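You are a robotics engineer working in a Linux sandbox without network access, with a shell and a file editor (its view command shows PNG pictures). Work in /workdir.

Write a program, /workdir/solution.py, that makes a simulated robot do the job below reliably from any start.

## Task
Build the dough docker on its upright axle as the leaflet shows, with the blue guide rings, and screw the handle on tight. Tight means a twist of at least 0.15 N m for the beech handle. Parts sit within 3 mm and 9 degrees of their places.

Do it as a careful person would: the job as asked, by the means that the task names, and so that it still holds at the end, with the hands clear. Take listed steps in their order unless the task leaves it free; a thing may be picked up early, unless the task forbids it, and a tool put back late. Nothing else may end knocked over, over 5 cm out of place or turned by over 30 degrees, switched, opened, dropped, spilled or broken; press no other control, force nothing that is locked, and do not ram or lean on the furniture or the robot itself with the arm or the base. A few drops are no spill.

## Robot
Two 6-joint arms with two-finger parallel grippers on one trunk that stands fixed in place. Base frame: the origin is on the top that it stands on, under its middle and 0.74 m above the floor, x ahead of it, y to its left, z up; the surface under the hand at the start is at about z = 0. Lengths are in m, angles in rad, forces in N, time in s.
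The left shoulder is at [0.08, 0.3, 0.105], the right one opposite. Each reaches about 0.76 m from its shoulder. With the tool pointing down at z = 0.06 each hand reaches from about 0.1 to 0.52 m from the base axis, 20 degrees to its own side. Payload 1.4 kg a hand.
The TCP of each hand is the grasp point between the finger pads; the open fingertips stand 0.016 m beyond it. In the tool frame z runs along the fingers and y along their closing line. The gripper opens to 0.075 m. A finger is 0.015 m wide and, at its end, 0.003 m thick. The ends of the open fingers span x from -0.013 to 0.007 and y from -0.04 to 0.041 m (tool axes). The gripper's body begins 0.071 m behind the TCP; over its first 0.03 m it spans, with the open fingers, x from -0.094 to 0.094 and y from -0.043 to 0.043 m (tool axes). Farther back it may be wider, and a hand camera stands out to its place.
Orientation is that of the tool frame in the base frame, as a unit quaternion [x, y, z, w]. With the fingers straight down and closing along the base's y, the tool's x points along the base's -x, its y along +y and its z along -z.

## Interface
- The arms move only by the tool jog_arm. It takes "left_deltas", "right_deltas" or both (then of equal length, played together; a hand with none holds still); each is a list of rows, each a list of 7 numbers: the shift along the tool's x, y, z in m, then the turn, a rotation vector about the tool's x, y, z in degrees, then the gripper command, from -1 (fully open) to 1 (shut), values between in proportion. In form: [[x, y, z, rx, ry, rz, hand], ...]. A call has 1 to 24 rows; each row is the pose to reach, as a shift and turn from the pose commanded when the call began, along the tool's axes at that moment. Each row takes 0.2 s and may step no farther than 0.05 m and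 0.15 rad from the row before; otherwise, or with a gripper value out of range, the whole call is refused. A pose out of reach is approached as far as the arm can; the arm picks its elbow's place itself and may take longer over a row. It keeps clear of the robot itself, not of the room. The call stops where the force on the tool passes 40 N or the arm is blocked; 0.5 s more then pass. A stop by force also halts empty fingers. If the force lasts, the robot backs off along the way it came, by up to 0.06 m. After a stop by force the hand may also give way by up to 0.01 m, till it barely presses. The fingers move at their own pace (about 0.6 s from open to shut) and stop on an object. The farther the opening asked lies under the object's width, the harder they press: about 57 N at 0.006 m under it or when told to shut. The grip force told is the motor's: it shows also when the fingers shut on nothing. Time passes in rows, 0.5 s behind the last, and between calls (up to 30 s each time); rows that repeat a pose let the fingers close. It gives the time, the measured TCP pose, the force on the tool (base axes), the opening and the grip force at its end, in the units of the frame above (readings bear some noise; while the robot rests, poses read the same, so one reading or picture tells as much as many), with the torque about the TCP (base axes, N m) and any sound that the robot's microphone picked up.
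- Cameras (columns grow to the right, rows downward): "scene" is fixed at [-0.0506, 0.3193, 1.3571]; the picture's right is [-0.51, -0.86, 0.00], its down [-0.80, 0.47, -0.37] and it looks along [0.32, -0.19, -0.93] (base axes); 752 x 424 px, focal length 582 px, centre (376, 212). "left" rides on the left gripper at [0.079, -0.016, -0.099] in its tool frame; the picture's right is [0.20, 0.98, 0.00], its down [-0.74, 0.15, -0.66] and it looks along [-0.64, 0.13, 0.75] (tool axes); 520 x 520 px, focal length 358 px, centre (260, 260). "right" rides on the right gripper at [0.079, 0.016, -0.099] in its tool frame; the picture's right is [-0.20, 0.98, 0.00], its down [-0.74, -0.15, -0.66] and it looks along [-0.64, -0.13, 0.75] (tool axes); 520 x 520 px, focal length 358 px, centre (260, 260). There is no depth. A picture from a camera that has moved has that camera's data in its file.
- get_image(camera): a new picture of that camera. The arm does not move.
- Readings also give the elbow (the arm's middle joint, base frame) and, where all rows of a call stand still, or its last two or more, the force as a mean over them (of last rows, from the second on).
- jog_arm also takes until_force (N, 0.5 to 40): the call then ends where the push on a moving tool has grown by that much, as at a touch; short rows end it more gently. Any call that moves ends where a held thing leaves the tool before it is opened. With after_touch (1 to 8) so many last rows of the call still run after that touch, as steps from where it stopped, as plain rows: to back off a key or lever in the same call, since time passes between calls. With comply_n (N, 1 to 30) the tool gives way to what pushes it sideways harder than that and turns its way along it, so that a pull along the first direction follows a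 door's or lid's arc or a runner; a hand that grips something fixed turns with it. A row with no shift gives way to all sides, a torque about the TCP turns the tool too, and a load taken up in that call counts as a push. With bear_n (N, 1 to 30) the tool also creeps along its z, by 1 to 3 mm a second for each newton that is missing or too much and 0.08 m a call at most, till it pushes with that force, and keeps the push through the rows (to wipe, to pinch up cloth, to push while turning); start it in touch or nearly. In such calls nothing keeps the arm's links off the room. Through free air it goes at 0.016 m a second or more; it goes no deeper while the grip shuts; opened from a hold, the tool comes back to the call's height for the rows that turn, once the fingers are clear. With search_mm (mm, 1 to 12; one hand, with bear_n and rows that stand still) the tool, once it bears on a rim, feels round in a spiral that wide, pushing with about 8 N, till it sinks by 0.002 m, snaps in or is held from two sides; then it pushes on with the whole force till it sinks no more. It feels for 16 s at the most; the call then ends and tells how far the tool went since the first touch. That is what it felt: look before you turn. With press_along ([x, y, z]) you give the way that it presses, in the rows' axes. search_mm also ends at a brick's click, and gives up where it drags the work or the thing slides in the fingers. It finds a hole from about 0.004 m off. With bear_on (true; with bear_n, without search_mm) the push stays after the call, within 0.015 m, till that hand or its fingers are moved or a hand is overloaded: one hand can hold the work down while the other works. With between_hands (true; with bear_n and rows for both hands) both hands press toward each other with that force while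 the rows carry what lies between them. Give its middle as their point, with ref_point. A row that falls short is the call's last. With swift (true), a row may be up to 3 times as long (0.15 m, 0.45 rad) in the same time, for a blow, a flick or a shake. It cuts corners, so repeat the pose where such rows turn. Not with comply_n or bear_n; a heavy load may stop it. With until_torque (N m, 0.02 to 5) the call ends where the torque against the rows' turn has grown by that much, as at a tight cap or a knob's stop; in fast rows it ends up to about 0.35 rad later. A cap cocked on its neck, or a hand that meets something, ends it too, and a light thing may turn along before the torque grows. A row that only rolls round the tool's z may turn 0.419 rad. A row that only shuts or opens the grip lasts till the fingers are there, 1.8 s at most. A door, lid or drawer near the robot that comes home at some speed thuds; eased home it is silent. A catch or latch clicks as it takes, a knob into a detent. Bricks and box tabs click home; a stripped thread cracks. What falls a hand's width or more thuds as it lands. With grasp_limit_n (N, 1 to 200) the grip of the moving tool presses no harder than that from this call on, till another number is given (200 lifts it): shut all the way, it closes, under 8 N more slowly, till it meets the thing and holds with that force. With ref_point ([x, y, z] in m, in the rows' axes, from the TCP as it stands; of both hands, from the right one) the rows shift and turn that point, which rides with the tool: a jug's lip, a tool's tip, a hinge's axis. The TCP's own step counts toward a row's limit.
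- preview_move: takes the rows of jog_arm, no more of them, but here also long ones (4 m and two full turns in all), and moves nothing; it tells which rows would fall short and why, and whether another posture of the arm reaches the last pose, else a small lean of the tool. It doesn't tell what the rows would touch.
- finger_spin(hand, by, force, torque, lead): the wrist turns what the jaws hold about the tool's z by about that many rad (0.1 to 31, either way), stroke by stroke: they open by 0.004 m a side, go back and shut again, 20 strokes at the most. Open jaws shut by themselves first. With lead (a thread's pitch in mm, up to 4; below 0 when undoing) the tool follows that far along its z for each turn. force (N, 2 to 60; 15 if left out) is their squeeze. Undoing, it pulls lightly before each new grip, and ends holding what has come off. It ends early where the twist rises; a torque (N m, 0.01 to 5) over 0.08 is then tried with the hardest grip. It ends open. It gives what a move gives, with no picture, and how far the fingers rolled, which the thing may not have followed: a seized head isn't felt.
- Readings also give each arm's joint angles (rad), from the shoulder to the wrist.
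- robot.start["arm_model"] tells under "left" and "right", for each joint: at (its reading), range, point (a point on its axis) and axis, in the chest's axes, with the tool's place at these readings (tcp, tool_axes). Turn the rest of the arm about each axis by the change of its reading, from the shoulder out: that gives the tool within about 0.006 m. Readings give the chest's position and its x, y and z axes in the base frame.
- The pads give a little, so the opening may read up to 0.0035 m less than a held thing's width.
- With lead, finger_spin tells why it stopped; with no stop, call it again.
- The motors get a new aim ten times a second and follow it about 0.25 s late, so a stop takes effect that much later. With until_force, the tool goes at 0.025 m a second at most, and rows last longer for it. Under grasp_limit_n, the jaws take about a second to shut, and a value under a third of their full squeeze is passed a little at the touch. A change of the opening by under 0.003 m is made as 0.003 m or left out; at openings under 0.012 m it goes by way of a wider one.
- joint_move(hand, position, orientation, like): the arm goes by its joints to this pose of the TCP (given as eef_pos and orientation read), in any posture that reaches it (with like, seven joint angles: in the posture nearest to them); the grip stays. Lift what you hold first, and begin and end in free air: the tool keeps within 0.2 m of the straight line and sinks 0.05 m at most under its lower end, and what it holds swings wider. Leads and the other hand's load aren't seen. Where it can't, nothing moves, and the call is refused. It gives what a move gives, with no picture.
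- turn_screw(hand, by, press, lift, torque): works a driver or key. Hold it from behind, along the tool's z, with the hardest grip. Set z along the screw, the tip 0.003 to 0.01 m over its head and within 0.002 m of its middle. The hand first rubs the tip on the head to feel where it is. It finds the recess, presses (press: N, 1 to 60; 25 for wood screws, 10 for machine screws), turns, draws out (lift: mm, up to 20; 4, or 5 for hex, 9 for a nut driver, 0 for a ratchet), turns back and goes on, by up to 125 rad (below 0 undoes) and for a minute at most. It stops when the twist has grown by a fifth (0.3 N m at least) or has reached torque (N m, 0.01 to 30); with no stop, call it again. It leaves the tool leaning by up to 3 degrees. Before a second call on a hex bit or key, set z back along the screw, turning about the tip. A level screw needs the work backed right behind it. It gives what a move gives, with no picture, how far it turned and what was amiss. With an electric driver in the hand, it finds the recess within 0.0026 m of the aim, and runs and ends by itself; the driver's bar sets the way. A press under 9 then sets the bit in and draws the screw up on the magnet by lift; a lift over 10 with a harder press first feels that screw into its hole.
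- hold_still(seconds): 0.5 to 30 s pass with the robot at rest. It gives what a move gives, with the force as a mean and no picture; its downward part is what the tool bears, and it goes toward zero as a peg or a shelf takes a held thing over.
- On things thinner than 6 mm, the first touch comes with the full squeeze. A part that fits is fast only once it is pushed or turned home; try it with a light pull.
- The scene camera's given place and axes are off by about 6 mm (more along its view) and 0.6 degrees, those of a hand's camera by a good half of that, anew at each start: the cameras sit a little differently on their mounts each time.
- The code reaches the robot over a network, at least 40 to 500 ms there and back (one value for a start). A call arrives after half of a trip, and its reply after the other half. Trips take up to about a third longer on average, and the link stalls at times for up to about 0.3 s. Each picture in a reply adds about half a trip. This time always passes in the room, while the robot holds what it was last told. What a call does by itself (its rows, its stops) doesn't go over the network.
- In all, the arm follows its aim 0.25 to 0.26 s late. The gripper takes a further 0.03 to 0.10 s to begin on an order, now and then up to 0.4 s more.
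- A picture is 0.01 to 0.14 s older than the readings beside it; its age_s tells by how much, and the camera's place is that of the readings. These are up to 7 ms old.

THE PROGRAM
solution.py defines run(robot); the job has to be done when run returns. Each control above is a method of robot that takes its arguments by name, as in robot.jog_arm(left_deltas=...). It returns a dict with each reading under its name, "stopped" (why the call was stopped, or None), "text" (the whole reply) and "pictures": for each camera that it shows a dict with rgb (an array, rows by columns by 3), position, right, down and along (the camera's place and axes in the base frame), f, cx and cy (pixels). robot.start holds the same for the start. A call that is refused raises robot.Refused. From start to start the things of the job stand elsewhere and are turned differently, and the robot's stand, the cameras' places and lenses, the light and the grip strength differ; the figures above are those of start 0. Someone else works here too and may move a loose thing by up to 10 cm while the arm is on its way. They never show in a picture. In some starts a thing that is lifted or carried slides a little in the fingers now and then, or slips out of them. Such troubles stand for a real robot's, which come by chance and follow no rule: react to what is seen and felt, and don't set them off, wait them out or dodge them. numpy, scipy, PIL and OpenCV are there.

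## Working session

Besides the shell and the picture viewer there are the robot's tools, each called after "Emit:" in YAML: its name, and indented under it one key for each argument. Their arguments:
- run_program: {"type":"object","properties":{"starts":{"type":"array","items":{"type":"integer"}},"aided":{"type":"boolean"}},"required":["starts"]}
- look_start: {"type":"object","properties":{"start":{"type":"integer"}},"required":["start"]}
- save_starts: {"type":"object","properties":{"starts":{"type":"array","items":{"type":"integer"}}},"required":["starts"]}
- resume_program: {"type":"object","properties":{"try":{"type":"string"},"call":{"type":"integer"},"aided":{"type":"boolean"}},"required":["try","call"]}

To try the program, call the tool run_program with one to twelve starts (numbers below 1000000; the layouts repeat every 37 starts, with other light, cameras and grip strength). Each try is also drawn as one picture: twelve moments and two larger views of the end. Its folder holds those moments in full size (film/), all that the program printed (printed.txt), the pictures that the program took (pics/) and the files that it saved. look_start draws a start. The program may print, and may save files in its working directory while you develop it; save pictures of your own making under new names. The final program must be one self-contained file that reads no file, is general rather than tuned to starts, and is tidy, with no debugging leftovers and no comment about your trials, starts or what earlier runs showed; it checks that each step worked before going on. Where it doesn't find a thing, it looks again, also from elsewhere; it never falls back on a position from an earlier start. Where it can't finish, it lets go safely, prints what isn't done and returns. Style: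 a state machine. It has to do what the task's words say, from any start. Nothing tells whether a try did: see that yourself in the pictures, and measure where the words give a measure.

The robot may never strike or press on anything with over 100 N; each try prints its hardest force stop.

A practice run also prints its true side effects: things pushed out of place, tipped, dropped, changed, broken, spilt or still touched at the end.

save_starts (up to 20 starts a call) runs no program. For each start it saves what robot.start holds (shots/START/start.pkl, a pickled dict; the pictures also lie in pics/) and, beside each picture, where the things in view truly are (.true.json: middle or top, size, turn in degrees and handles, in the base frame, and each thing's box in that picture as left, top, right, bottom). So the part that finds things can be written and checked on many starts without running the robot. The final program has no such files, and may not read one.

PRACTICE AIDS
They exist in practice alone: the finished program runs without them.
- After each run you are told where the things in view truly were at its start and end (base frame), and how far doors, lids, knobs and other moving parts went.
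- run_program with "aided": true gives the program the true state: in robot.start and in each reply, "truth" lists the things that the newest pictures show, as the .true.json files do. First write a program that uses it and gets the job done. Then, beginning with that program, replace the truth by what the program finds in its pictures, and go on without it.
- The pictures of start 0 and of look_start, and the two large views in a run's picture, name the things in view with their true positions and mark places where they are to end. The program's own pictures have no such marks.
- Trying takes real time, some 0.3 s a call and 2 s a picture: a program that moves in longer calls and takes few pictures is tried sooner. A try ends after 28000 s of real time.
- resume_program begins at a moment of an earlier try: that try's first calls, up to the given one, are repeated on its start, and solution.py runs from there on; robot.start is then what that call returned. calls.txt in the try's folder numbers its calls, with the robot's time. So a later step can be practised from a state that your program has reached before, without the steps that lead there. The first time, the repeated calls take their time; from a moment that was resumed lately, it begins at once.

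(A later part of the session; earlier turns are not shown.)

```bash
cd /workdir; cat > dev/mont.py <<'E'
import pickle,sys,numpy as np,cv2
ss=[int(a) for a in sys.argv[2:]]
ims=[]
for s in ss:
    d=pickle.load(open(f'shots/{s}/start.pkl','rb'))
    im=d['pictures']['scene']['rgb'][:,:,::-1].copy()
    cv2.putText(im,str(s),(5,25),0,0.8,(0,255,255),2)
    ims.append(im)
while len(ims)%2: ims.append(ims[0]*0)
cv2.imwrite(sys.argv[1],np.vstack([np.hstack(ims[i:i+2]) for i in range(0,len(ims),2)]))
E
python3 dev/mont.py dev/m1.png 2 5 9 13 14 15; python3 dev/mont.py dev/m2.png 21 23 31 32 36 28
```

```text
(no output)
```

View /workdir/dev/m1.png

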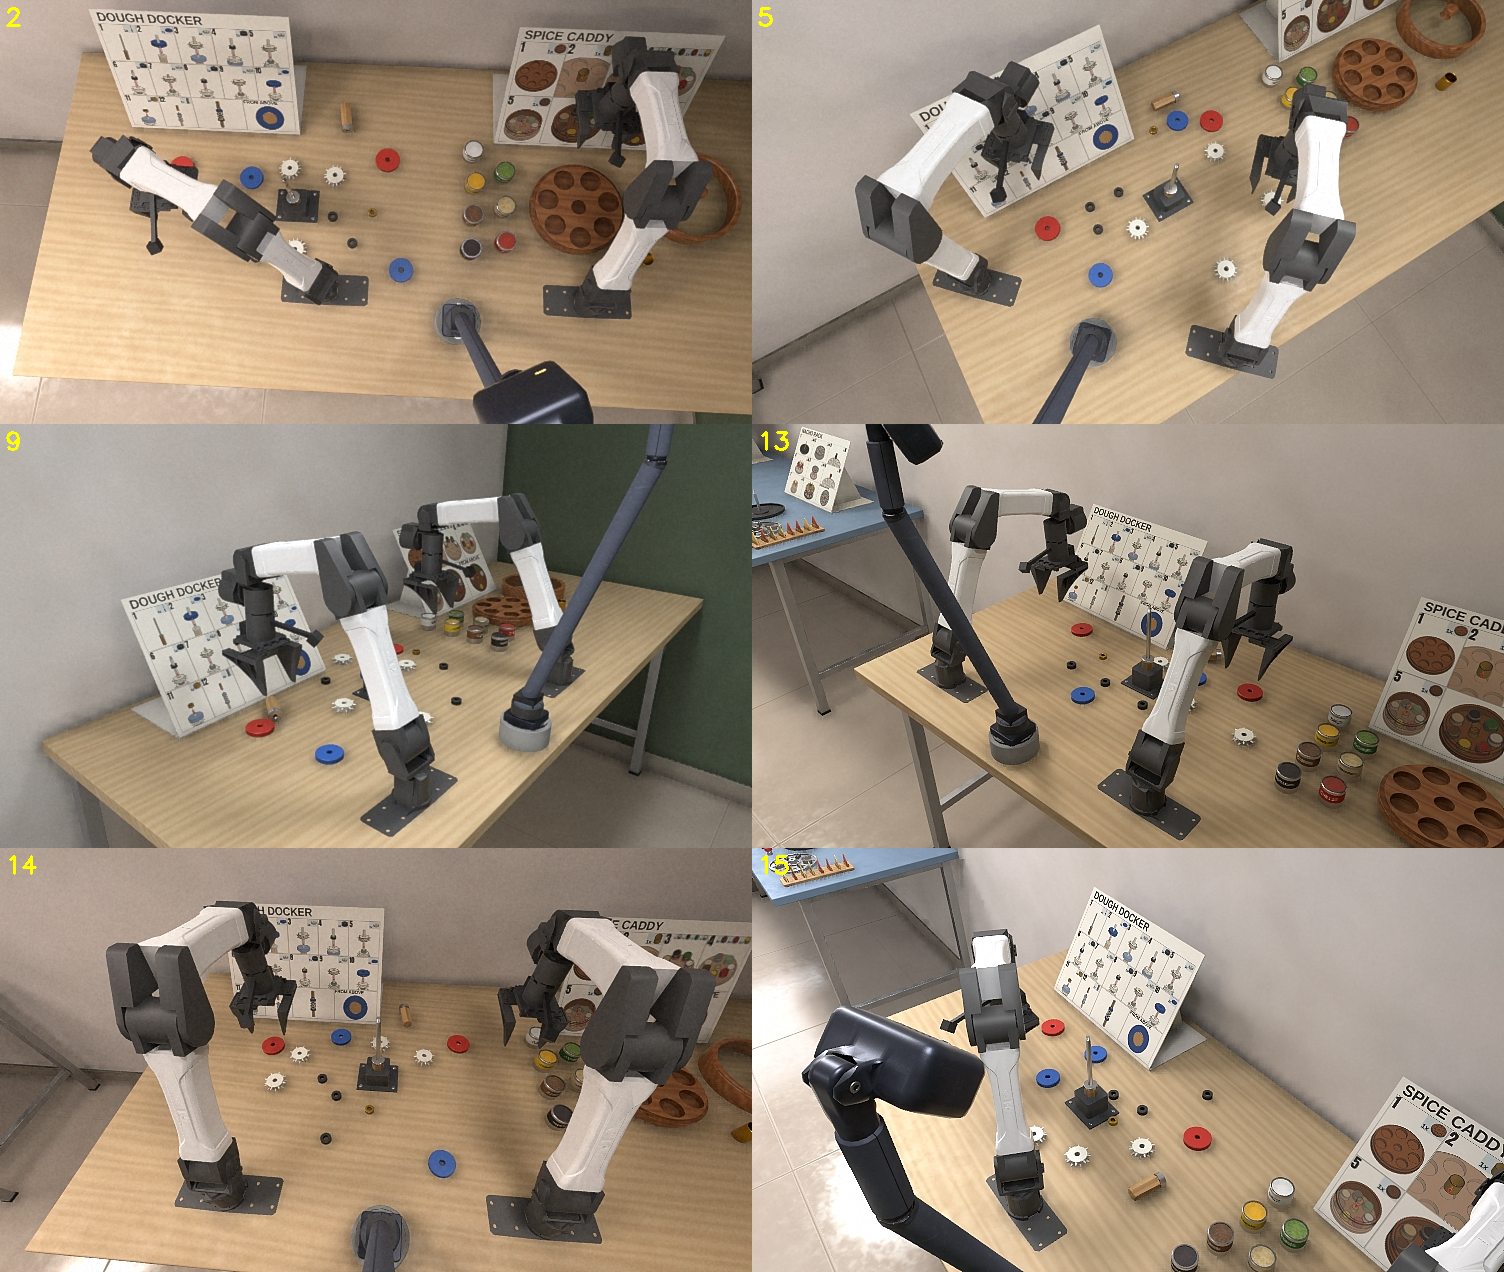

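View /workdir/dev/m2.png

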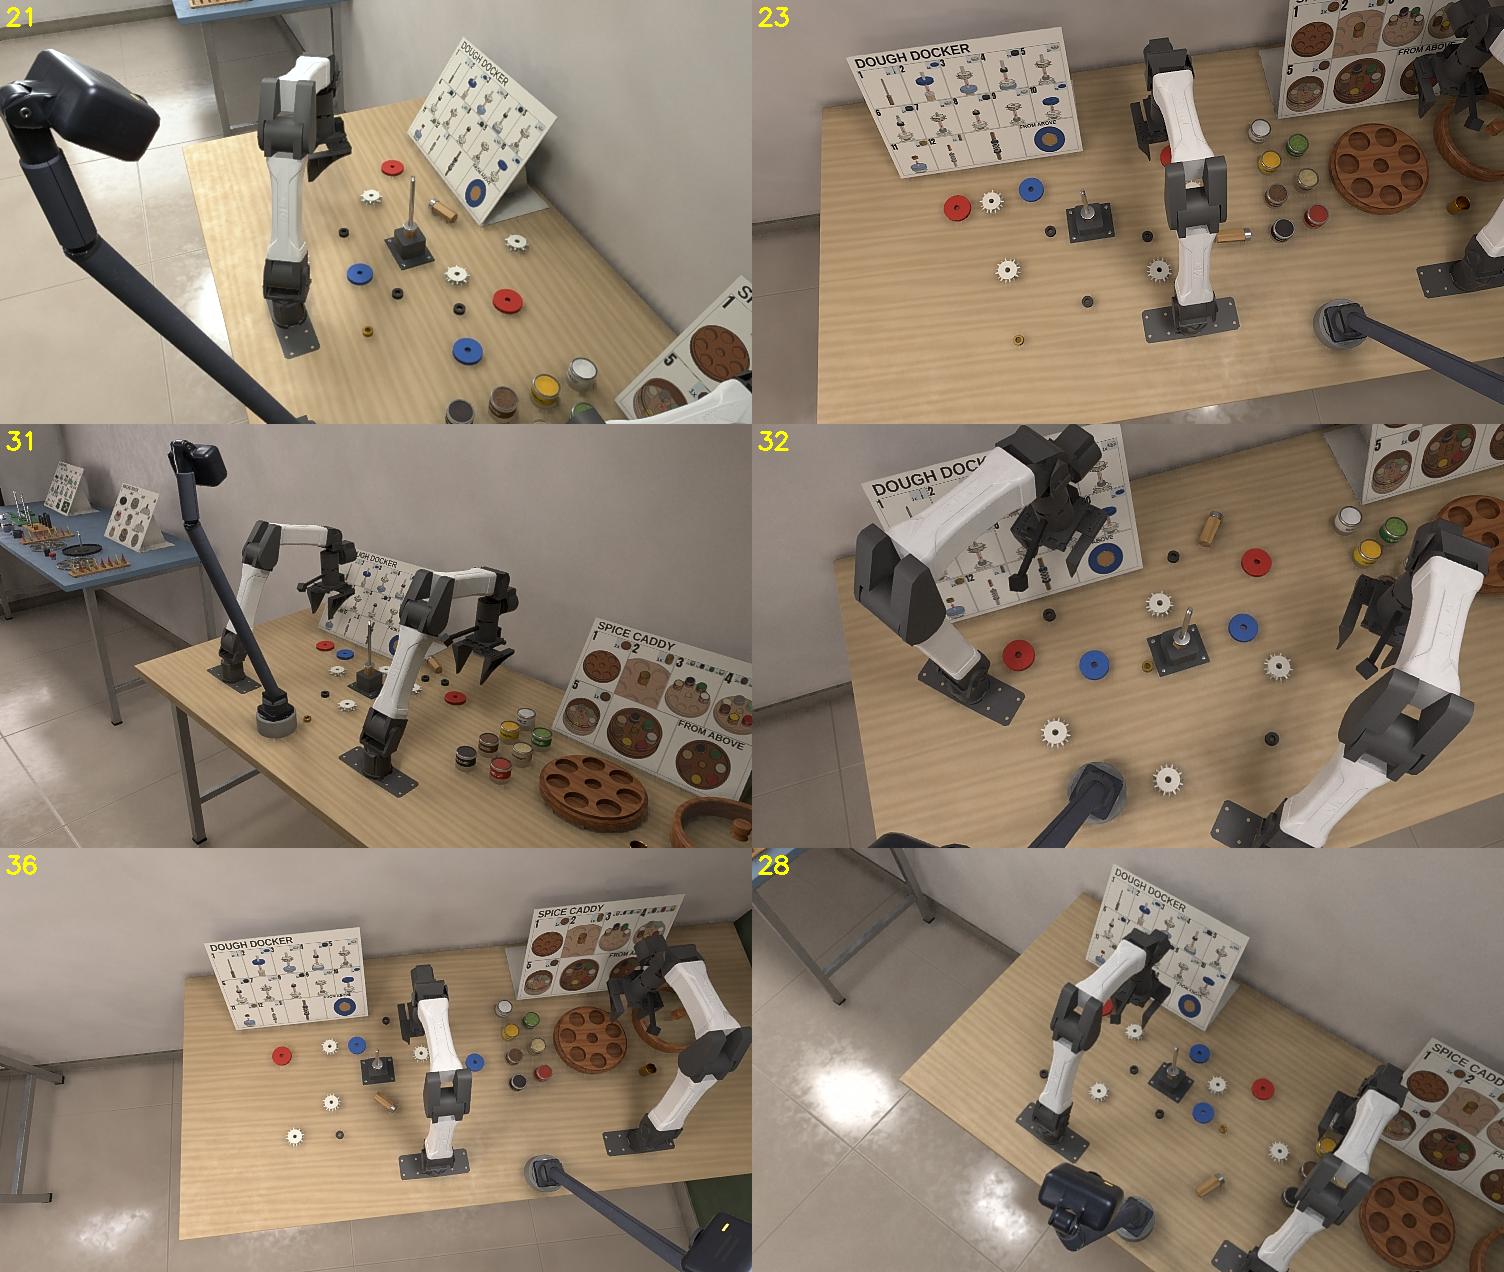

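```bash
cd /workdir; cat > dev/survey2.py <<'E'
import pickle,json,numpy as np,cv2
names={}
for s in range(37):
    d=pickle.load(open(f'shots/{s}/start.pkl','rb'))
    ax=None;lf=None
    for c in ['scene','left','right']:
        t=json.load(open(f'shots/{s}/pics/000_{c}.true.json'))['things']
        for x in t:
            names.setdefault(x['name'],x)
            if 'axle' in x['name']: ax=x
            if 'leaflet' in x['name']: lf=x
    print(s,d['left_eef_pos'],d['left_orientation'],d['right_eef_pos'],ax and (ax['centre'],ax['yaw']))
for n,x in names.items(): print(x)
E
python3 dev/survey2.py
python3 - <<'E'
import pickle,cv2
d=pickle.load(open('/workdir/shots/2/start.pkl','rb'))
im=d['pictures']['scene']['rgb'][:,:,::-1][0:145,80:310]
cv2.imwrite('/workdir/dev/a.png',cv2.resize(im,None,fx=6,fy=6,interpolation=cv2.INTER_CUBIC))
E
```

```text
0 [0.3974, 0.2955, 0.1163] [0.0, 1.0, -0.003, -0.007] [0.3963, -0.2965, 0.1216] None
1 [0.3954, 0.2964, 0.115] [-0.001, 1.0, -0.003, -0.011] [0.3974, -0.2959, 0.1204] None
2 [0.1889, 0.6273, 0.1133] [-0.003, 1.0, 0.003, 0.0] [0.3979, -0.296, 0.1208] ([0.255, 0.38, 0.108], -90.0)
3 [0.3964, 0.2955, 0.1151] [-0.001, 1.0, -0.003, -0.009] [0.3974, -0.2964, 0.1203] None
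4 [0.397, 0.2955, 0.114] [0.0, 1.0, -0.003, -0.007] [0.3974, -0.2955, 0.12] None
5 [0.2972, 0.2436, 0.1472] [0.0, 1.0, -0.001, -0.01] [0.3972, -0.2965, 0.1203] ([0.371, -0.081, 0.108], -45.0)
6 [0.3973, 0.296, 0.1156] [-0.001, 1.0, -0.003, -0.006] [0.3973, -0.2961, 0.1206] ([0.355, -0.07, 0.108], -90.0)
7 [0.3935, 0.2958, 0.116] [0.0, 1.0, -0.003, -0.016] [0.3973, -0.2961, 0.1214] None
8 [0.3978, 0.2956, 0.1155] [0.0, 1.0, -0.004, -0.005] [0.3971, -0.2961, 0.1205] None
9 [0.3955, 0.2954, 0.1152] [0.0, 1.0, -0.003, -0.012] [0.3968, -0.296, 0.1208] None
10 [0.3964, 0.2954, 0.115] [0.0, 1.0, -0.004, -0.008] [0.3969, -0.2962, 0.1208] None
11 [0.3972, 0.2956, 0.116] [-0.001, 1.0, -0.004, -0.007] [0.3968, -0.2958, 0.1213] None
12 [0.396, 0.2961, 0.1154] [0.0, 1.0, -0.003, -0.01] [0.398, -0.2962, 0.1203] None
13 [0.3944, 0.2963, 0.1112] [-0.001, 1.0, -0.003, -0.012] [0.3982, -0.296, 0.126] ([0.355, -0.07, 0.108], -90.0)
14 [0.396, 0.2957, 0.1156] [0.001, 1.0, -0.002, -0.01] [0.3971, -0.2958, 0.1209] None
15 [0.1879, 0.6274, 0.1132] [-0.003, 1.0, 0.003, -0.002] [0.3972, -0.2965, 0.1209] ([0.305, 0.43, 0.108], -90.0)
16 [0.3979, 0.2956, 0.1144] [0.0, 1.0, -0.004, -0.005] [0.3974, -0.297, 0.1208] None
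17 [0.3932, 0.2955, 0.1153] [-0.001, 1.0, -0.004, -0.016] [0.3972, -0.2961, 0.1205] None
18 [0.3958, 0.296, 0.1144] [-0.001, 1.0, -0.003, -0.011] [0.3985, -0.2954, 0.1202] None
19 [0.3957, 0.2954, 0.1155] [-0.001, 1.0, -0.004, -0.01] [0.3975, -0.296, 0.1206] None
20 [0.397, 0.2956, 0.1155] [-0.001, 1.0, -0.004, -0.007] [0.3973, -0.2964, 0.1208] None
21 [0.1897, 0.626, 0.1137] [0.0, 1.0, 0.0, 0.0] [0.3978, -0.2961, 0.1208] None
22 [0.3961, 0.2958, 0.1153] [0.0, 1.0, -0.004, -0.01] [0.3971, -0.2957, 0.1211] ([0.355, -0.07, 0.108], -90.0)
23 [0.3972, 0.2963, 0.1155] [-0.001, 1.0, -0.002, -0.007] [0.397, -0.2964, 0.1216] ([0.305, 0.48, 0.108], -90.0)
24 [0.1892, 0.6269, 0.1116] [-0.002, 1.0, -0.001, -0.001] [0.3972, -0.2963, 0.1207] ([0.355, 0.43, 0.108], -90.0)
25 [0.3979, 0.2958, 0.105] [0.001, 1.0, -0.004, -0.005] [0.3971, -0.2965, 0.1209] None
26 [0.3958, 0.296, 0.1154] [0.0, 1.0, -0.003, -0.011] [0.398, -0.296, 0.1203] None
27 [0.3956, 0.2957, 0.1153] [0.001, 1.0, -0.003, -0.011] [0.3978, -0.2954, 0.1205] None
28 [0.3981, 0.2961, 0.1167] [0.0, 1.0, -0.004, -0.005] [0.3972, -0.2963, 0.1217] None
29 [0.397, 0.2954, 0.1328] [0.0, 1.0, -0.004, -0.007] [0.3993, -0.2966, 0.1275] ([0.355, -0.07, 0.108], -90.0)
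30 [0.396, 0.2955, 0.1092] [0.0, 1.0, -0.004, -0.01] [0.3983, -0.296, 0.1248] None
31 [0.3953, 0.2956, 0.115] [0.0, 1.0, -0.003, -0.012] [0.3977, -0.296, 0.1205] None
32 [0.2977, 0.2433, 0.1495] [0.002, 1.0, -0.001, -0.009] [0.3986, -0.2961, 0.1203] None
33 [0.3956, 0.296, 0.1183] [-0.001, 1.0, -0.003, -0.01] [0.3983, -0.2954, 0.1204] ([0.355, -0.07, 0.108], -90.0)
34 [0.397, 0.2962, 0.1148] [-0.001, 1.0, -0.003, -0.008] [0.3969, -0.296, 0.1207] None
35 [0.1879, 0.6276, 0.1126] [-0.002, 1.0, 0.003, -0.004] [0.3969, -0.2962, 0.1209] ([0.355, 0.43, 0.108], -90.0)
36 [0.3989, 0.2958, 0.1209] [0.0, 1.0, -0.003, -0.004] [0.3974, -0.2956, 0.1209] ([0.355, 0.43, 0.108], -90.0)
{'name': 'blue guide ring', 'centre': [0.329, 0.146, 0.006], 'size': [0.056, 0.056, 0.011], 'yaw': -178.0, 'tilt': 0, 'foot_top_z': [0.0, 0.011], 'box': [350, 248, 373, 271]}
{'name': 'white studded wheel', 'centre': [0.357, -0.271, 0.007], 'size': [0.054, 0.054, 0.014], 'yaw': 144.0, 'tilt': 0, 'foot_top_z': [0.0, 0.014], 'box': [487, 162, 508, 182]}
{'name': 'black spacer', 'centre': [0.458, -0.037, 0.006], 'size': [0.024, 0.024, 0.011], 'yaw': 133.0, 'tilt': 0, 'foot_top_z': [0.0, 0.011], 'box': [394, 178, 404, 188]}
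{'name': 'brass collar', 'centre': [0.464, 0.229, 0.005], 'size': [0.021, 0.021, 0.01], 'yaw': -63.0, 'tilt': 0, 'foot_top_z': [0.0, 0.01]}
{'name': 'beech handle', 'centre': [0.427, 0.143, 0.015], 'size': [0.03, 0.03, 0.072], 'yaw': 158.0, 'tilt': 91, 'foot_top_z': [-0.001, 0.03], 'box': [335, 209, 350, 240]}
{'name': 'red guide ring', 'centre': [0.435, 0.32, 0.006], 'size': [0.06, 0.06, 0.011], 'yaw': 90.0, 'tilt': 0, 'foot_top_z': [0.0, 0.011], 'box': [266, 251, 280, 271]}
{'name': 'yellow turmeric pot', 'centre': [0.425, -0.39, 0.021], 'size': [0.046, 0.046, 0.042], 'yaw': 0.0, 'tilt': 0, 'foot_top_z': [0.0, 0.042], 'box': [511, 119, 532, 139]}
{'name': 'brown cumin pot', 'centre': [0.345, -0.385, 0.021], 'size': [0.046, 0.046, 0.042], 'yaw': 0.0, 'tilt': 0, 'foot_top_z': [0.0, 0.042], 'box': [527, 141, 549, 164]}
{'name': 'white salt pot', 'centre': [0.505, -0.385, 0.021], 'size': [0.046, 0.046, 0.042], 'yaw': 0.0, 'tilt': 0, 'foot_top_z': [0.0, 0.042]}
{'name': 'spice caddy leaflet', 'centre': [0.534, -0.3, 0.133], 'size': [0.42, 0.193, 0.265], 'yaw': -90.0, 'tilt': 0, 'foot_top_z': [0.0, 0.265], 'box': [493, 27, 725, 150]}
{'name': 'round wooden spice caddy', 'centre': [0.275, -0.28, 0.017], 'size': [0.218, 0.218, 0.034], 'yaw': -90.0, 'tilt': 0, 'foot_top_z': [0.0, 0.034], 'box': [529, 164, 624, 255]}
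{'name': 'green fennel pot', 'centre': [0.355, -0.11, 0.021], 'size': [0.046, 0.046, 0.042], 'yaw': 0.0, 'tilt': 0, 'foot_top_z': [0.0, 0.042], 'box': [493, 161, 516, 185]}
{'name': 'beige coriander pot', 'centre': [0.27, -0.11, 0.021], 'size': [0.046, 0.046, 0.042], 'yaw': 0.0, 'tilt': 0, 'foot_top_z': [0.0, 0.042], 'box': [493, 196, 516, 219]}
{'name': 'docker axle', 'centre': [0.255, 0.38, 0.108], 'size': [0.03, 0.03, 0.206], 'yaw': -90.0, 'tilt': 0, 'foot_top_z': [0.005, 0.211], 'box': [281, 176, 301, 206]}
{'name': 'dough docker leaflet', 'centre': [0.426, 0.256, 0.133], 'size': [0.42, 0.193, 0.265], 'yaw': -45.0, 'tilt': 0, 'foot_top_z': [0.0, 0.265], 'box': [158, 25, 382, 218]}
{'name': 'black mustard pot', 'centre': [0.598, -0.435, 0.021], 'size': [0.046, 0.046, 0.042], 'yaw': 45.0, 'tilt': 0, 'foot_top_z': [0.0, 0.042]}
{'name': 'red chilli pot', 'centre': [0.598, -0.407, 0.021], 'size': [0.046, 0.046, 0.042], 'yaw': 45.0, 'tilt': 0, 'foot_top_z': [0.0, 0.042]}
```

View /workdir/dev/a.png

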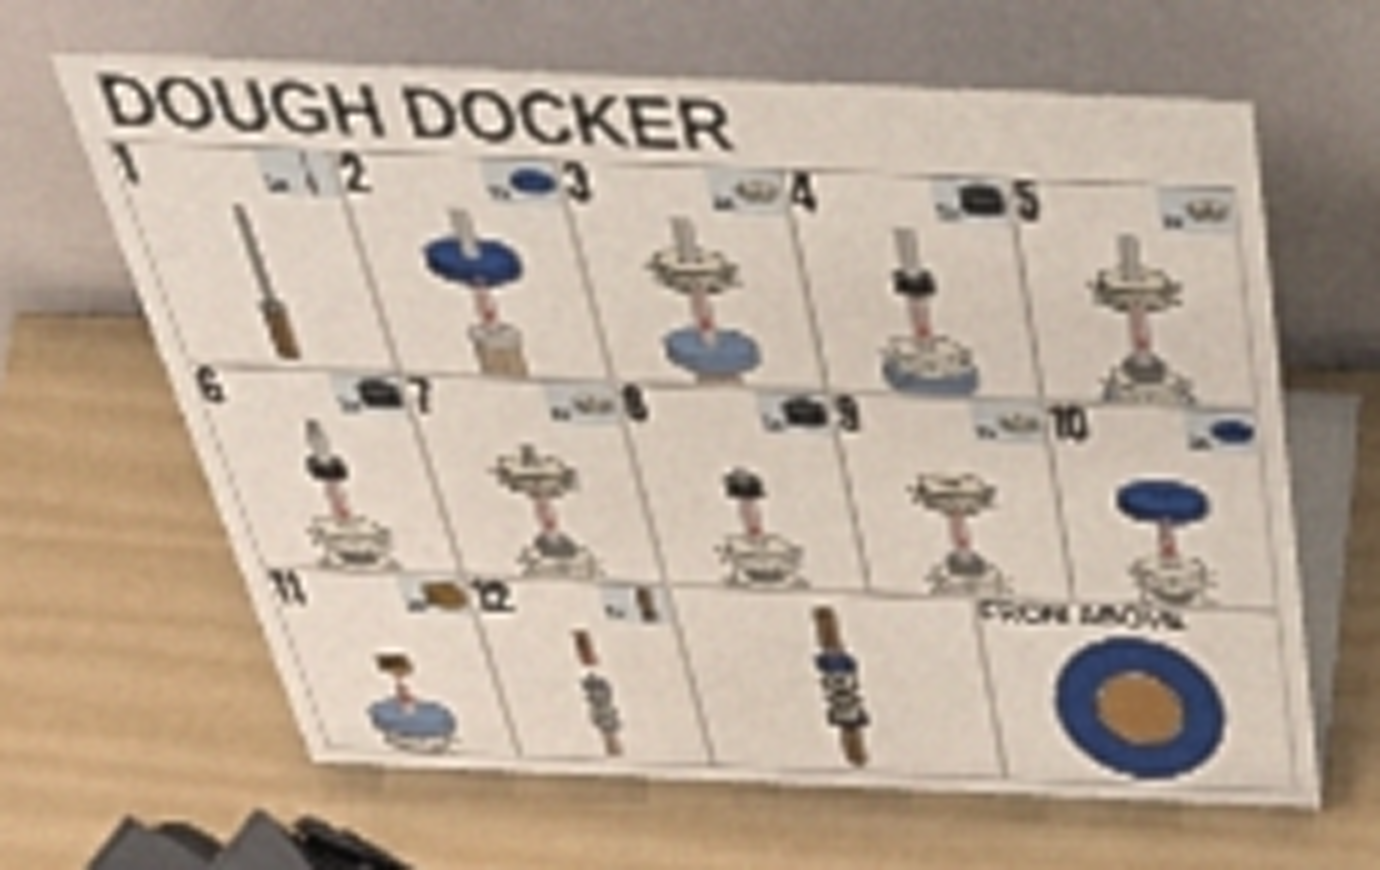

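```bash
cd /workdir; cat > dev/kin.py <<'E'
import numpy as np
from scipy.spatial.transform import Rotation as Rot
def rot(v):
    v=np.asarray(v,float);a=np.linalg.norm(v)
    if a<1e-12: return np.eye(3)
    x,y,z=v/a;K=np.array([[0,-z,y],[z,0,-x],[-y,x,0]])
    return np.eye(3)+np.sin(a)*K+(1-np.cos(a))*K@K
def rotvec(R): return Rot.from_matrix(R).as_rotvec()
J=[0,1,3,4,5,6]
class Kin:
    def __init__(s,start,side):
        m=start['arm_model'][side];c=np.array(start['chest position'])
        s.at=np.array(m['at'])[J];s.rng=np.array(m['range'])[J]
        s.pt=np.array(m['point'])[J]+c;s.ax=np.array(m['axis'])[J];s.ax/=np.linalg.norm(s.ax,axis=1)[:,None]
        s.tcp=np.array(m['tcp'])+c;s.R=Rot.from_matrix(np.array(m['tool_axes']).T).as_matrix()
    def fk(s,q,full=False):
        R=np.eye(3);t=np.zeros(3);P=[];A=[]
        for i in range(6):
            P.append(R@s.pt[i]+t);A.append(R@s.ax[i])
            Q=rot(s.ax[i]*(q[i]-s.at[i]));t=t+R@(s.pt[i]-Q@s.pt[i]);R=R@Q
        p=R@s.tcp+t
        return (p,R@s.R,np.array(P),np.array(A)) if full else (p,R@s.R)
    def ik(s,p,R,q=None,m=0.0):
        if q is None:
            q=s.at.copy();q[0]=np.arctan2(p[1]-s.pt[0,1],p[0]-s.pt[0,0])*s.ax[0,2]
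        q=q.copy()
        for it in range(60):
            pp,RR,P,A=s.fk(q,True)
            e=np.r_[p-pp,0.2*rotvec(R@RR.T)]
            if np.linalg.norm(e)<1e-5: break
            Jm=np.vstack([np.cross(A,pp-P).T,0.2*A.T])
            d=np.linalg.solve(Jm.T@Jm+1e-5*np.eye(6),Jm.T@e)
            d*=min(1,0.4/np.abs(d).max());q=q+d
        marg=np.minimum(q-s.rng[:,0],s.rng[:,1]-q)
        return q,(marg.min() if np.linalg.norm(e)<1e-4 else -9)
def tool(yaw,tilt):
    return rot([0,0,yaw])@rot([0,-tilt,0])@np.diag([-1.,1,-1])
E
cat > dev/t1.py <<'E'
import pickle,sys;sys.path.insert(0,'dev')
from kin import *
d=pickle.load(open('shots/0/start.pkl','rb'));k=Kin(d,'left')
np.set_printoptions(precision=3,suppress=True,linewidth=200)
for z in (0.015,0.1,0.18,0.225,0.25,0.28,0.32):
  for r in (0.12,0.16,0.21,0.28,0.35,0.40,0.47,0.55,0.6):
    ok=[t for t in range(-60,121,3) if k.ik(np.array([0.06+r,0.3,z]),tool(0,np.radians(t)))[1]>0.02]
    print(z,r,(ok[0],ok[-1]) if ok else None,end=' | ')
  print()
E
python3 dev/t1.py
```

```text
0.015 0.12 (-60, 42) | 0.015 0.16 (-54, 51) | 0.015 0.21 (-42, 51) | 0.015 0.28 (-30, 60) | 0.015 0.35 (-18, 78) | 0.015 0.4 (-12, 81) | 0.015 0.47 (3, 84) | 0.015 0.55 (21, 93) | 0.015 0.6 (33, 99) | 
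0.1 0.12 (-27, 51) | 0.1 0.16 (-24, 60) | 0.1 0.21 (-21, 72) | 0.1 0.28 (-15, 78) | 0.1 0.35 (-6, 90) | 0.1 0.4 (0, 93) | 0.1 0.47 (12, 96) | 0.1 0.55 (27, 102) | 0.1 0.6 (39, 105) | 
0.18 0.12 (12, 66) | 0.18 0.16 (6, 72) | 0.18 0.21 (3, 84) | 0.18 0.28 (3, 96) | 0.18 0.35 (9, 105) | 0.18 0.4 (12, 105) | 0.18 0.47 (21, 105) | 0.18 0.55 (39, 111) | 0.18 0.6 (48, 114) | 
0.225 0.12 (27, 75) | 0.225 0.16 (21, 81) | 0.225 0.21 (15, 90) | 0.225 0.28 (15, 105) | 0.225 0.35 (18, 111) | 0.225 0.4 (21, 111) | 0.225 0.47 (30, 111) | 0.225 0.55 (45, 114) | 0.225 0.6 (54, 120) | 
0.25 0.12 (36, 78) | 0.25 0.16 (27, 84) | 0.25 0.21 (21, 96) | 0.25 0.28 (21, 114) | 0.25 0.35 (21, 117) | 0.25 0.4 (27, 114) | 0.25 0.47 (33, 114) | 0.25 0.55 (48, 117) | 0.25 0.6 (57, 120) | 
0.28 0.12 (42, 84) | 0.28 0.16 (36, 90) | 0.28 0.21 (30, 105) | 0.28 0.28 (27, 120) | 0.28 0.35 (27, 120) | 0.28 0.4 (30, 120) | 0.28 0.47 (39, 120) | 0.28 0.55 (54, 120) | 0.28 0.6 (60, 120) | 
0.32 0.12 (51, 93) | 0.32 0.16 (42, 99) | 0.32 0.21 (39, 120) | 0.32 0.28 (36, 120) | 0.32 0.35 (36, 120) | 0.32 0.4 (39, 120) | 0.32 0.47 (48, 120) | 0.32 0.55 (60, 120) | 0.32 0.6 (69, 120) | 
```

```bash
cd /workdir; cat > dev/exp_base.py <<'E'
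import pickle
class Log:
    def __init__(s,robot):
        s.r=robot;s.log=[('start',{},robot.start)];s.Refused=robot.Refused;s.start=robot.start
    def __getattr__(s,n):
        f=getattr(s.r,n)
        def g(**k):
            o=f(**k);s.log.append((n,k,o));return o
        return g
    def save(s): pickle.dump(s.log,open('log.pkl','wb'))
class Arm:
    def __init__(s,robot,side):
        s.r=robot;s.side=side;s.k=Kin(robot.start,side);s.read(robot.start);s.cp=s.p.copy();s.cR=s.R.copy();s.g=-1
    def read(s,o):
        s.o=o;s.p=np.array(o[s.side+'_eef_pos']);s.R=Rot.from_quat(o[s.side+'_orientation']).as_matrix();s.q=np.array(o[s.side+'_joint angles'])[J]
    def rows(s,way,step=0.03,ang=0.12):
        rows=[];p0,R0=s.cp,s.cR
        for p,R in way:
            w=rotvec(R@R0.T);n=int(max(1,np.ceil(np.linalg.norm(p-p0)/step),np.ceil(np.linalg.norm(w)/ang)))
            for i in range(1,n+1): rows.append((p0+(p-p0)*i/n,rot(w*i/n)@R0))
            p0,R0=p,R
        return rows
    def go(s,p,R=None,g=None,step=0.03,ang=0.12,hold=0,**kw):
        if g is not None: s.g=g
        p=np.array(p,float);R=s.cR if R is None else R
        rows=s.rows([(p,R)],step,ang)+[(p,R)]*hold
        while rows:
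            part,rows=rows[:24],rows[24:]
            d=[[*map(float,s.cR.T@(a-s.cp)),*map(float,np.degrees(rotvec(s.cR.T@b))),s.g] for a,b in part]
            o=s.r.jog_arm(**{s.side+'_deltas':d},**kw);s.read(o);s.cp,s.cR=part[-1]
            if o['stopped']: print('STOP',o['stopped']);break
        print(s.side,'t=%.1f'%o['clock'],'cmd',s.cp.round(4),'err mm',((s.p-s.cp)*1e3).round(1),'deg',np.degrees(rotvec(s.R@s.cR.T)).round(1),'F',o[s.side+'_force'],'w',o[s.side+'_grip_width'],list(o.get('pictures',{})))
        return o
    def pic(s): return s.r.get_image(camera=s.side)
def run(robot):
    L=Log(robot)
    try: main(L)
    finally: L.save()
E
cat > dev/e1.py <<'E'
def main(r):
    a=Arm(r,'left');b=Arm(r,'right');D=np.radians
    o=a.go(a.cp);print(o['text']);print(o.keys())
    o=r.preview_move(left_deltas=[[0,0,-0.05,0,0,0,-1],[0,0,-0.13,0,0,0,-1]]);print(o)
    a.go([0.33,0.27,0.17],tool(D(-20),D(15)));a.pic()
    a.go([0.30,0.20,0.25],tool(D(-42),D(35)));a.pic()
    a.go([0.31,0.08,0.27],tool(D(-42),D(35)));a.pic()
    a.go([0.31,0.08,0.23],tool(D(-42),D(35)));a.pic()
    a.go([0.30,0.09,0.17],tool(D(-42),D(35)));a.pic()
    a.go([0.30,0.09,0.10],tool(D(-42),D(20)));a.pic()
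    a.go([0.32,0.17,0.10],tool(D(-25),D(0)));a.pic()
    a.go([0.42,0.15,0.08],tool(D(-25),D(5)));a.pic()
    a.go([0.42,0.15,0.08],tool(D(30),D(5)));a.pic()
    a.go([0.40,0.20,0.10],tool(D(0),D(35)));a.pic()
    o=r.get_image(camera='scene');print(o['text']);print(o.keys())
    o=r.joint_move(hand='left',position=[0.3,0.3,0.15],orientation=list(Rot.from_matrix(tool(0,D(20))).as_quat()));print(o['text'])
    o=r.hold_still(seconds=1);print(o['text'])
E
cat dev/kin.py dev/exp_base.py dev/e1.py > solution.py
```

```text
(no output)
```

Emit:
run_program:
  starts: [0]
  aided: true

```text
start 0: the program ran to its end; ended at 21 s after 25 calls; force stops 0; side effects: none; picture: runs/004_start0/film.png
truly, at the start (base frame, m): blue guide ring middle [0.329, 0.146, 0.006], turned -178.0 degrees; white studded wheel middle [0.357, -0.271, 0.007], turned 144.0 degrees; black spacer middle [0.458, -0.037, 0.006], turned 133.0 degrees; white studded wheel middle [0.176, 0.12, 0.007], turned 116.0 degrees; black spacer middle [0.087, 0.005, 0.006], turned 108.0 degrees; white studded wheel middle [0.247, 0.203, 0.007], turned 8.0 degrees; black spacer middle [0.554, -0.016, 0.006], turned 141.0 degrees; white studded wheel middle [0.242, -0.009, 0.007], turned -172.0 degrees; blue guide ring middle [0.31, -0.152, 0.006], turned -151.0 degrees; brass collar middle [0.464, 0.229, 0.005], turned -63.0 degrees; beech handle middle [0.427, 0.143, 0.015], turned 158.0 degrees; red guide ring middle [0.435, 0.32, 0.006], turned 90.0 degrees; yellow turmeric pot middle [0.425, -0.39, 0.021], turned 0.0 degrees; brown cumin pot middle [0.345, -0.385, 0.021], turned 0.0 degrees; white salt pot middle [0.505, -0.385, 0.021], turned 0.0 degrees; red guide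 ring middle [0.48, -0.18, 0.006], turned 90.0 degrees
truly, at the end (base frame, m): blue guide ring middle [0.329, 0.146, 0.006], turned -178.0 degrees; white studded wheel middle [0.357, -0.271, 0.007], turned 144.0 degrees; black spacer middle [0.458, -0.037, 0.006], turned 133.0 degrees; white studded wheel middle [0.176, 0.12, 0.007], turned 116.0 degrees; black spacer middle [0.087, 0.005, 0.006], turned 108.0 degrees; white studded wheel middle [0.247, 0.203, 0.007], turned 8.0 degrees; black spacer middle [0.554, -0.016, 0.006], turned 141.0 degrees; white studded wheel middle [0.242, -0.009, 0.007], turned -172.0 degrees; blue guide ring middle [0.31, -0.152, 0.006], turned -151.0 degrees; brass collar middle [0.464, 0.229, 0.005], turned -63.0 degrees; beech handle middle [0.427, 0.143, 0.015], turned 158.0 degrees; yellow turmeric pot middle [0.425, -0.39, 0.021], turned 0.0 degrees; brown cumin pot middle [0.345, -0.385, 0.021], turned 0.0 degrees; white salt pot middle [0.505, -0.385, 0.021], turned 0.0 degrees; red guide ring middle [0.48, -0.18, 0.006], turned 90.0 degrees; black mustard pot middle [0.265, -0.38, 0.021], turned 0.0 degrees
0.5  2.8 -3.2] deg [0.5 1.  0.9] F [-0.9, 0.9, -2.9] w 0.0749 []
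left t=6.0 cmd [0.31 0.08 0.27] err mm [-0.5  2.   0.6] deg [-0.4  0.1 -0. ] F [-3.1, 4.2, -7.0] w 0.0749 []
left t=7.3 cmd [0.31 0.08 0.23] err mm [ 0.7 -0.2  0.3] deg [-0.1  0.5 -0.1] F [4.4, -2.8, 5.4] w 0.0749 []
left t=8.7 cmd [0.3  0.09 0.17] err mm [ 0.4 -1.2  0.1] deg [-0.   0.6  0. ] F [3.2, -1.6, 3.5] w 0.0749 []
left t=10.2 cmd [0.3  0.09 0.1 ] err mm [-1.   0.1  1. ] deg [-0.6 -0.   0. ] F [-5.4, 4.6, -2.3] w 0.0749 []
left t=11.8 cmd [0.32 0.17 0.1 ] err mm [-2.6 -1.2  1.7] deg [-0.3  0.1 -0.7] F [0.2, 0.2, -0.6] w 0.0749 []
left t=13.5 cmd [0.42 0.15 0.08] err mm [-2.5 -1.5  2.3] deg [-0.2 -0.2  0.1] F [-9.4, 3.7, -2.7] w 0.0749 []
left t=15.9 cmd [0.42 0.15 0.08] err mm [-0.3 -1.8 -4. ] deg [-0.1  0.5 -0.7] F [2.3, -2.5, -1.5] w 0.0749 []
left t=18.1 cmd [0.4 0.2 0.1] err mm [-0.2 -1.2 -1.3] deg [0.1 0.3 0. ] F [4.8, -3.5, 1.8] w 0.0749 []
taken
dict_keys(['stopped', 'text', 'taken', 'truth', 'pictures'])
clock: 19.6
left_eef_pos: [0.2992, 0.3003, 0.1465]
left_orientation: [-0.001, 0.986, 0.001, 0.168]
left_force: [-1.1, -1.6, -3.8]
left_moment: [0.05, -0.05, 0.1]
left_grip_width: 0.0749
left_grip_force: 0.0
left_joint angles: [0.002, -0.269, 0.0, 1.967, 1.103, 1.574, 0.002]
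left_elbow: [0.0101, 0.3, 0.3601]
right_eef_pos: [0.3963, -0.296, 0.1217]
right_orientation: [0.001, 1.0, 0.003, -0.016]
right_force: [0.6, 0.1, 0.1]
right_moment: [0.0, 0.02, 0.01]
right_grip_width: 0.0749
right_grip_force: 0.0
right_joint angles: [0.009, 0.457, 0.0, 1.281, 1.436, 1.566, 0.01]
right_elbow: [0.196, -0.2988, 0.3419]
chest position: [-0.0, -0.0, 0.105]
chest axes: [[1.0, 0.0, 0.0], [0.0, 1.0, 0.0], [0.0, 0.0, 1.0]]
clock: 21.2
left_eef_pos: [0.2991, 0.3004, 0.1469]
left_orientation: [-0.001, 0.986, 0.002, 0.168]
left_force: [-0.9, -1.3, -1.1]
left_mean force: [-0.39, -0.83, -1.91]
left_moment: [0.01, -0.02, 0.05]
left_grip_width: 0.0749
left_grip_force: 0.0
left_joint angles: [0.002, -0.269, 0.0, 1.965, 1.105, 1.574, 0.002]
left_elbow: [0.0101, 0.3, 0.3601]
right_eef_pos: [0.3963, -0.2964, 0.1217]
right_orientation: [0.002, 1.0, 0.003, -0.016]
right_force: [-0.2, -0.1, 0.0]
right_mean force: [0.08, 0.13, -0.11]
right_moment: [0.02, -0.02, 0.02]
right_grip_width: 0.0749
right_grip_force: 0.1
right_joint angles: [0.007, 0.457, 0.0, 1.281, 1.436, 1.566, 0.01]
right_elbow: [0.196, -0.2988, 0.3419]
chest position: [-0.0, -0.0, 0.105]
chest axes: [[1.0, 0.0, 0.0], [0.0, 1.0, 0.0], [0.0, 0.0, 1.0]]
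```

```bash
cd /workdir; ls runs/004_start0 runs/004_start0/pics | head -60; sed -n '1p;21,26p' runs/004_start0/printed.txt | cut -c1-900; cat > dev/grid.py <<'E'
import sys,pickle,numpy as np,cv2
# grid.py out.png cols scale files...
out,cols,sc=sys.argv[1],int(sys.argv[2]),float(sys.argv[3])
ims=[]
for f in sys.argv[4:]:
    im=cv2.imread(f);im=cv2.resize(im,None,fx=sc,fy=sc,interpolation=cv2.INTER_AREA if sc<1 else cv2.INTER_CUBIC)
    cv2.putText(im,f.split('/')[-1][:-4],(5,15),0,0.5,(0,255,255),1);ims.append(im)
h=max(i.shape[0] for i in ims);w=max(i.shape[1] for i in ims)
ims=[cv2.copyMakeBorder(i,0,h-i.shape[0],0,w-i.shape[1],0) for i in ims]
while len(ims)%cols: ims.append(ims[0]*0)
cv2.imwrite(out,np.vstack([np.hstack(ims[i:i+cols]) for i in range(0,len(ims),cols)]))
E
python3 dev/grid.py dev/a.png 3 1 $(ls runs/004_start0/pics/*left.png | tail -9)
```

```text
runs/004_start0:
calls.txt
film
film.png
log.pkl
pics
printed.txt
solution.py

runs/004_start0/pics:
000_left.json
000_left.png
000_right.json
000_right.png
000_scene.json
000_scene.png
004_left.json
004_left.png
006_left.json
006_left.png
009_left.json
009_left.png
011_left.json
011_left.png
013_left.json
013_left.png
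015_left.json
015_left.png
018_left.json
018_left.png
020_left.json
020_left.png
022_left.json
022_left.png
025_left.json
025_left.png
026_scene.json
026_scene.png
left t=0.8 cmd [0.3974 0.2955 0.1163] err mm [ 0.  -0.3  0. ] deg [0. 0. 0.] F [-0.7, 0.8, -0.1] w 0.0749 []
left joints allow a turn about the tool's z of: [2.094, -2.094]
chest position: [-0.0, -0.0, 0.105]
chest axes: [[1.0, 0.0, 0.0], [0.0, 1.0, 0.0], [0.0, 0.0, 1.0]]
dict_keys(['stopped', 'text', 'clock', 'left_eef_pos', 'left_orientation', 'left_force', 'left_mean force', 'left_moment', 'left_grip_width', 'left_grip_force', 'left_joint angles', 'left_elbow', 'right_eef_pos', 'right_orientation', 'right_force', 'right_mean force', 'right_moment', 'right_grip_width', 'right_grip_force', 'right_joint angles', 'right_elbow', "left joints allow a turn about the tool's z of", 'chest position', 'chest axes', 'truth', 'pictures'])
{'stopped': None, 'text': 'left hand would fall short: row 1, 2 (row 1: joint 4 at its end (1 is at the shoulder); short by 0.016 m and 0.0 rad; no clear posture reaches the last pose from here; it does with the tool turned by [0.367, -0.367, 0.0] rad about the base axes)', 'left hand would fall short': 'row 1, 2 (row 1: joint 4 at its end (1 is at the shoulder); short by 0.016 m and 0.0 rad; no clear posture reaches the last pose from here; it does with the tool turned by [0.367, -0.367, 0.0] rad about the base axes)', 'truth': [{'name': 'blue guide ring', 'centre': [0.329, 0.146, 0.006], 'size': [0.056, 0.056, 0.011], 'yaw': -178.0, 'tilt': 0, 'foot_top_z': [0.0, 0.011]}, {'name': 'white studded wheel', 'centre': [0.357, -0.271, 0.007], 'size': [0.054, 0.054, 0.014], 'yaw': 144.0, 'tilt': 0, 'foot_top_z': [0.0, 0.014]}, {'name': 'black spacer', 'centre': [0.458, -0.037, 0.006], 'size':
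left t=2.4 cmd [0.33 0.27 0.17] err mm [0.9 2.5 0.7] deg [0.3 0.4 0.8] F [3.0, -1.1, 2.4] w 0.0749 []
```

View /workdir/dev/a.png

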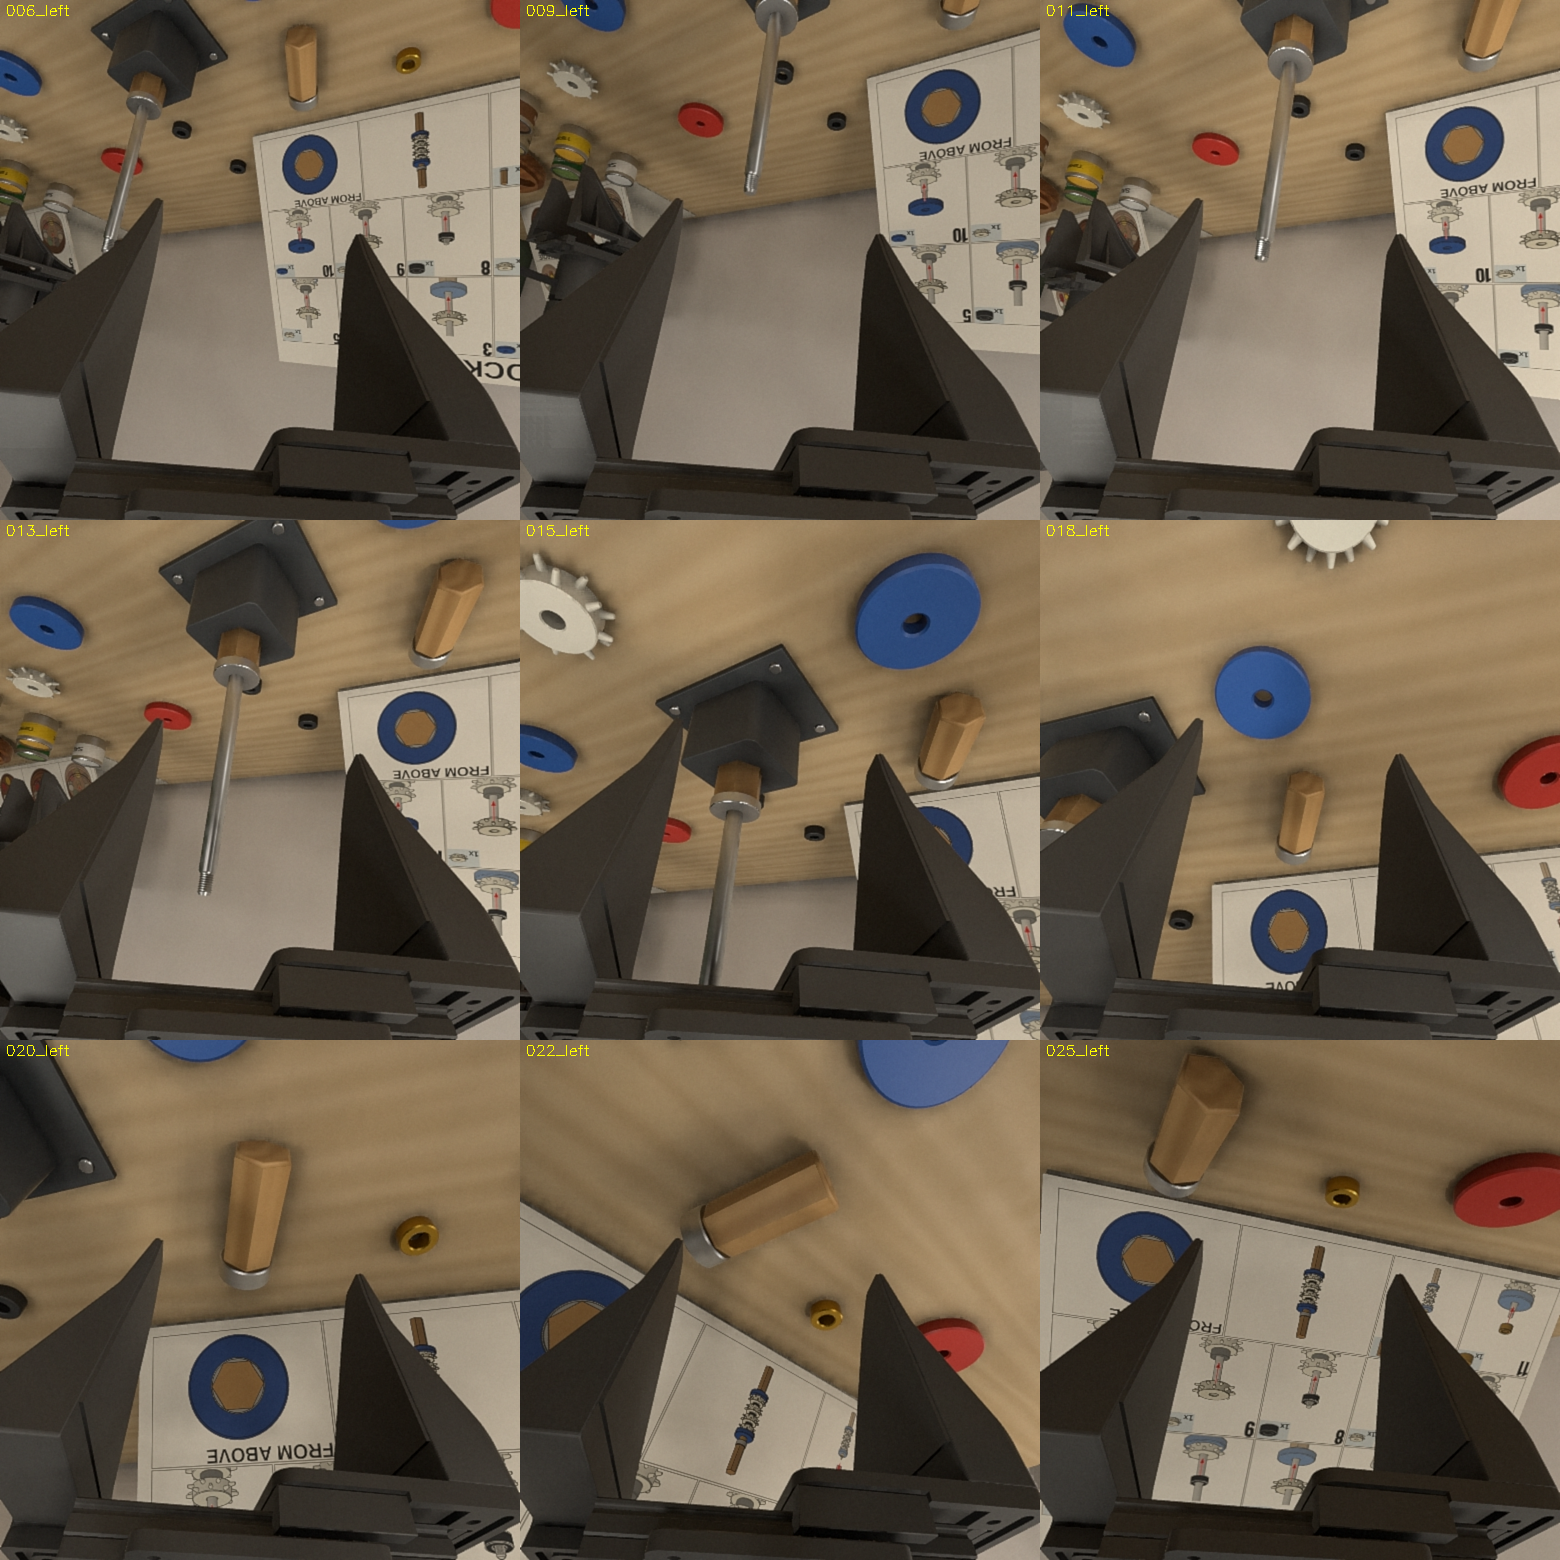

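```bash
cd /workdir; cat > dev/e2.py <<'E'
def main(r):
    a=Arm(r,'left');b=Arm(r,'right');D=np.radians
    a.go([0.30,0.27,0.17],tool(D(-20),D(15)))
    a.go([0.24,0.10,0.13],tool(D(-45),D(5)))
    b.go([0.30,-0.25,0.17],tool(D(20),D(15)))
    b.go([0.20,-0.06,0.19],tool(D(70),D(50)));b.pic()
    a.go([0.24,0.10,0.13],tool(D(-10),D(5)));b.pic()
    a.go([0.24,0.10,0.13],tool(D(-10),D(5)),g=1,hold=4);b.pic();a.pic()
    a.go([0.24,0.10,0.13],tool(D(-10),D(5)),g=0.4,hold=4);b.pic();a.pic()
    a.go([0.24,0.10,0.13],tool(D(-100),D(0)),g=-1,hold=4);b.pic()
    a.go([0.24,0.10,0.13],tool(D(-10),D(5)));
    a.go([0.24,0.10,0.13],tool(D(50),D(0)));b.pic()
    b.go([0.20,-0.02,0.12],tool(D(70),D(45)));b.pic()
    a.go([0.24,0.10,0.13],tool(D(-10),D(5)));b.pic()
    r.get_image(camera='scene')
E
cat dev/kin.py dev/exp_base.py dev/e2.py > solution.py
```

```text
(no output)
```

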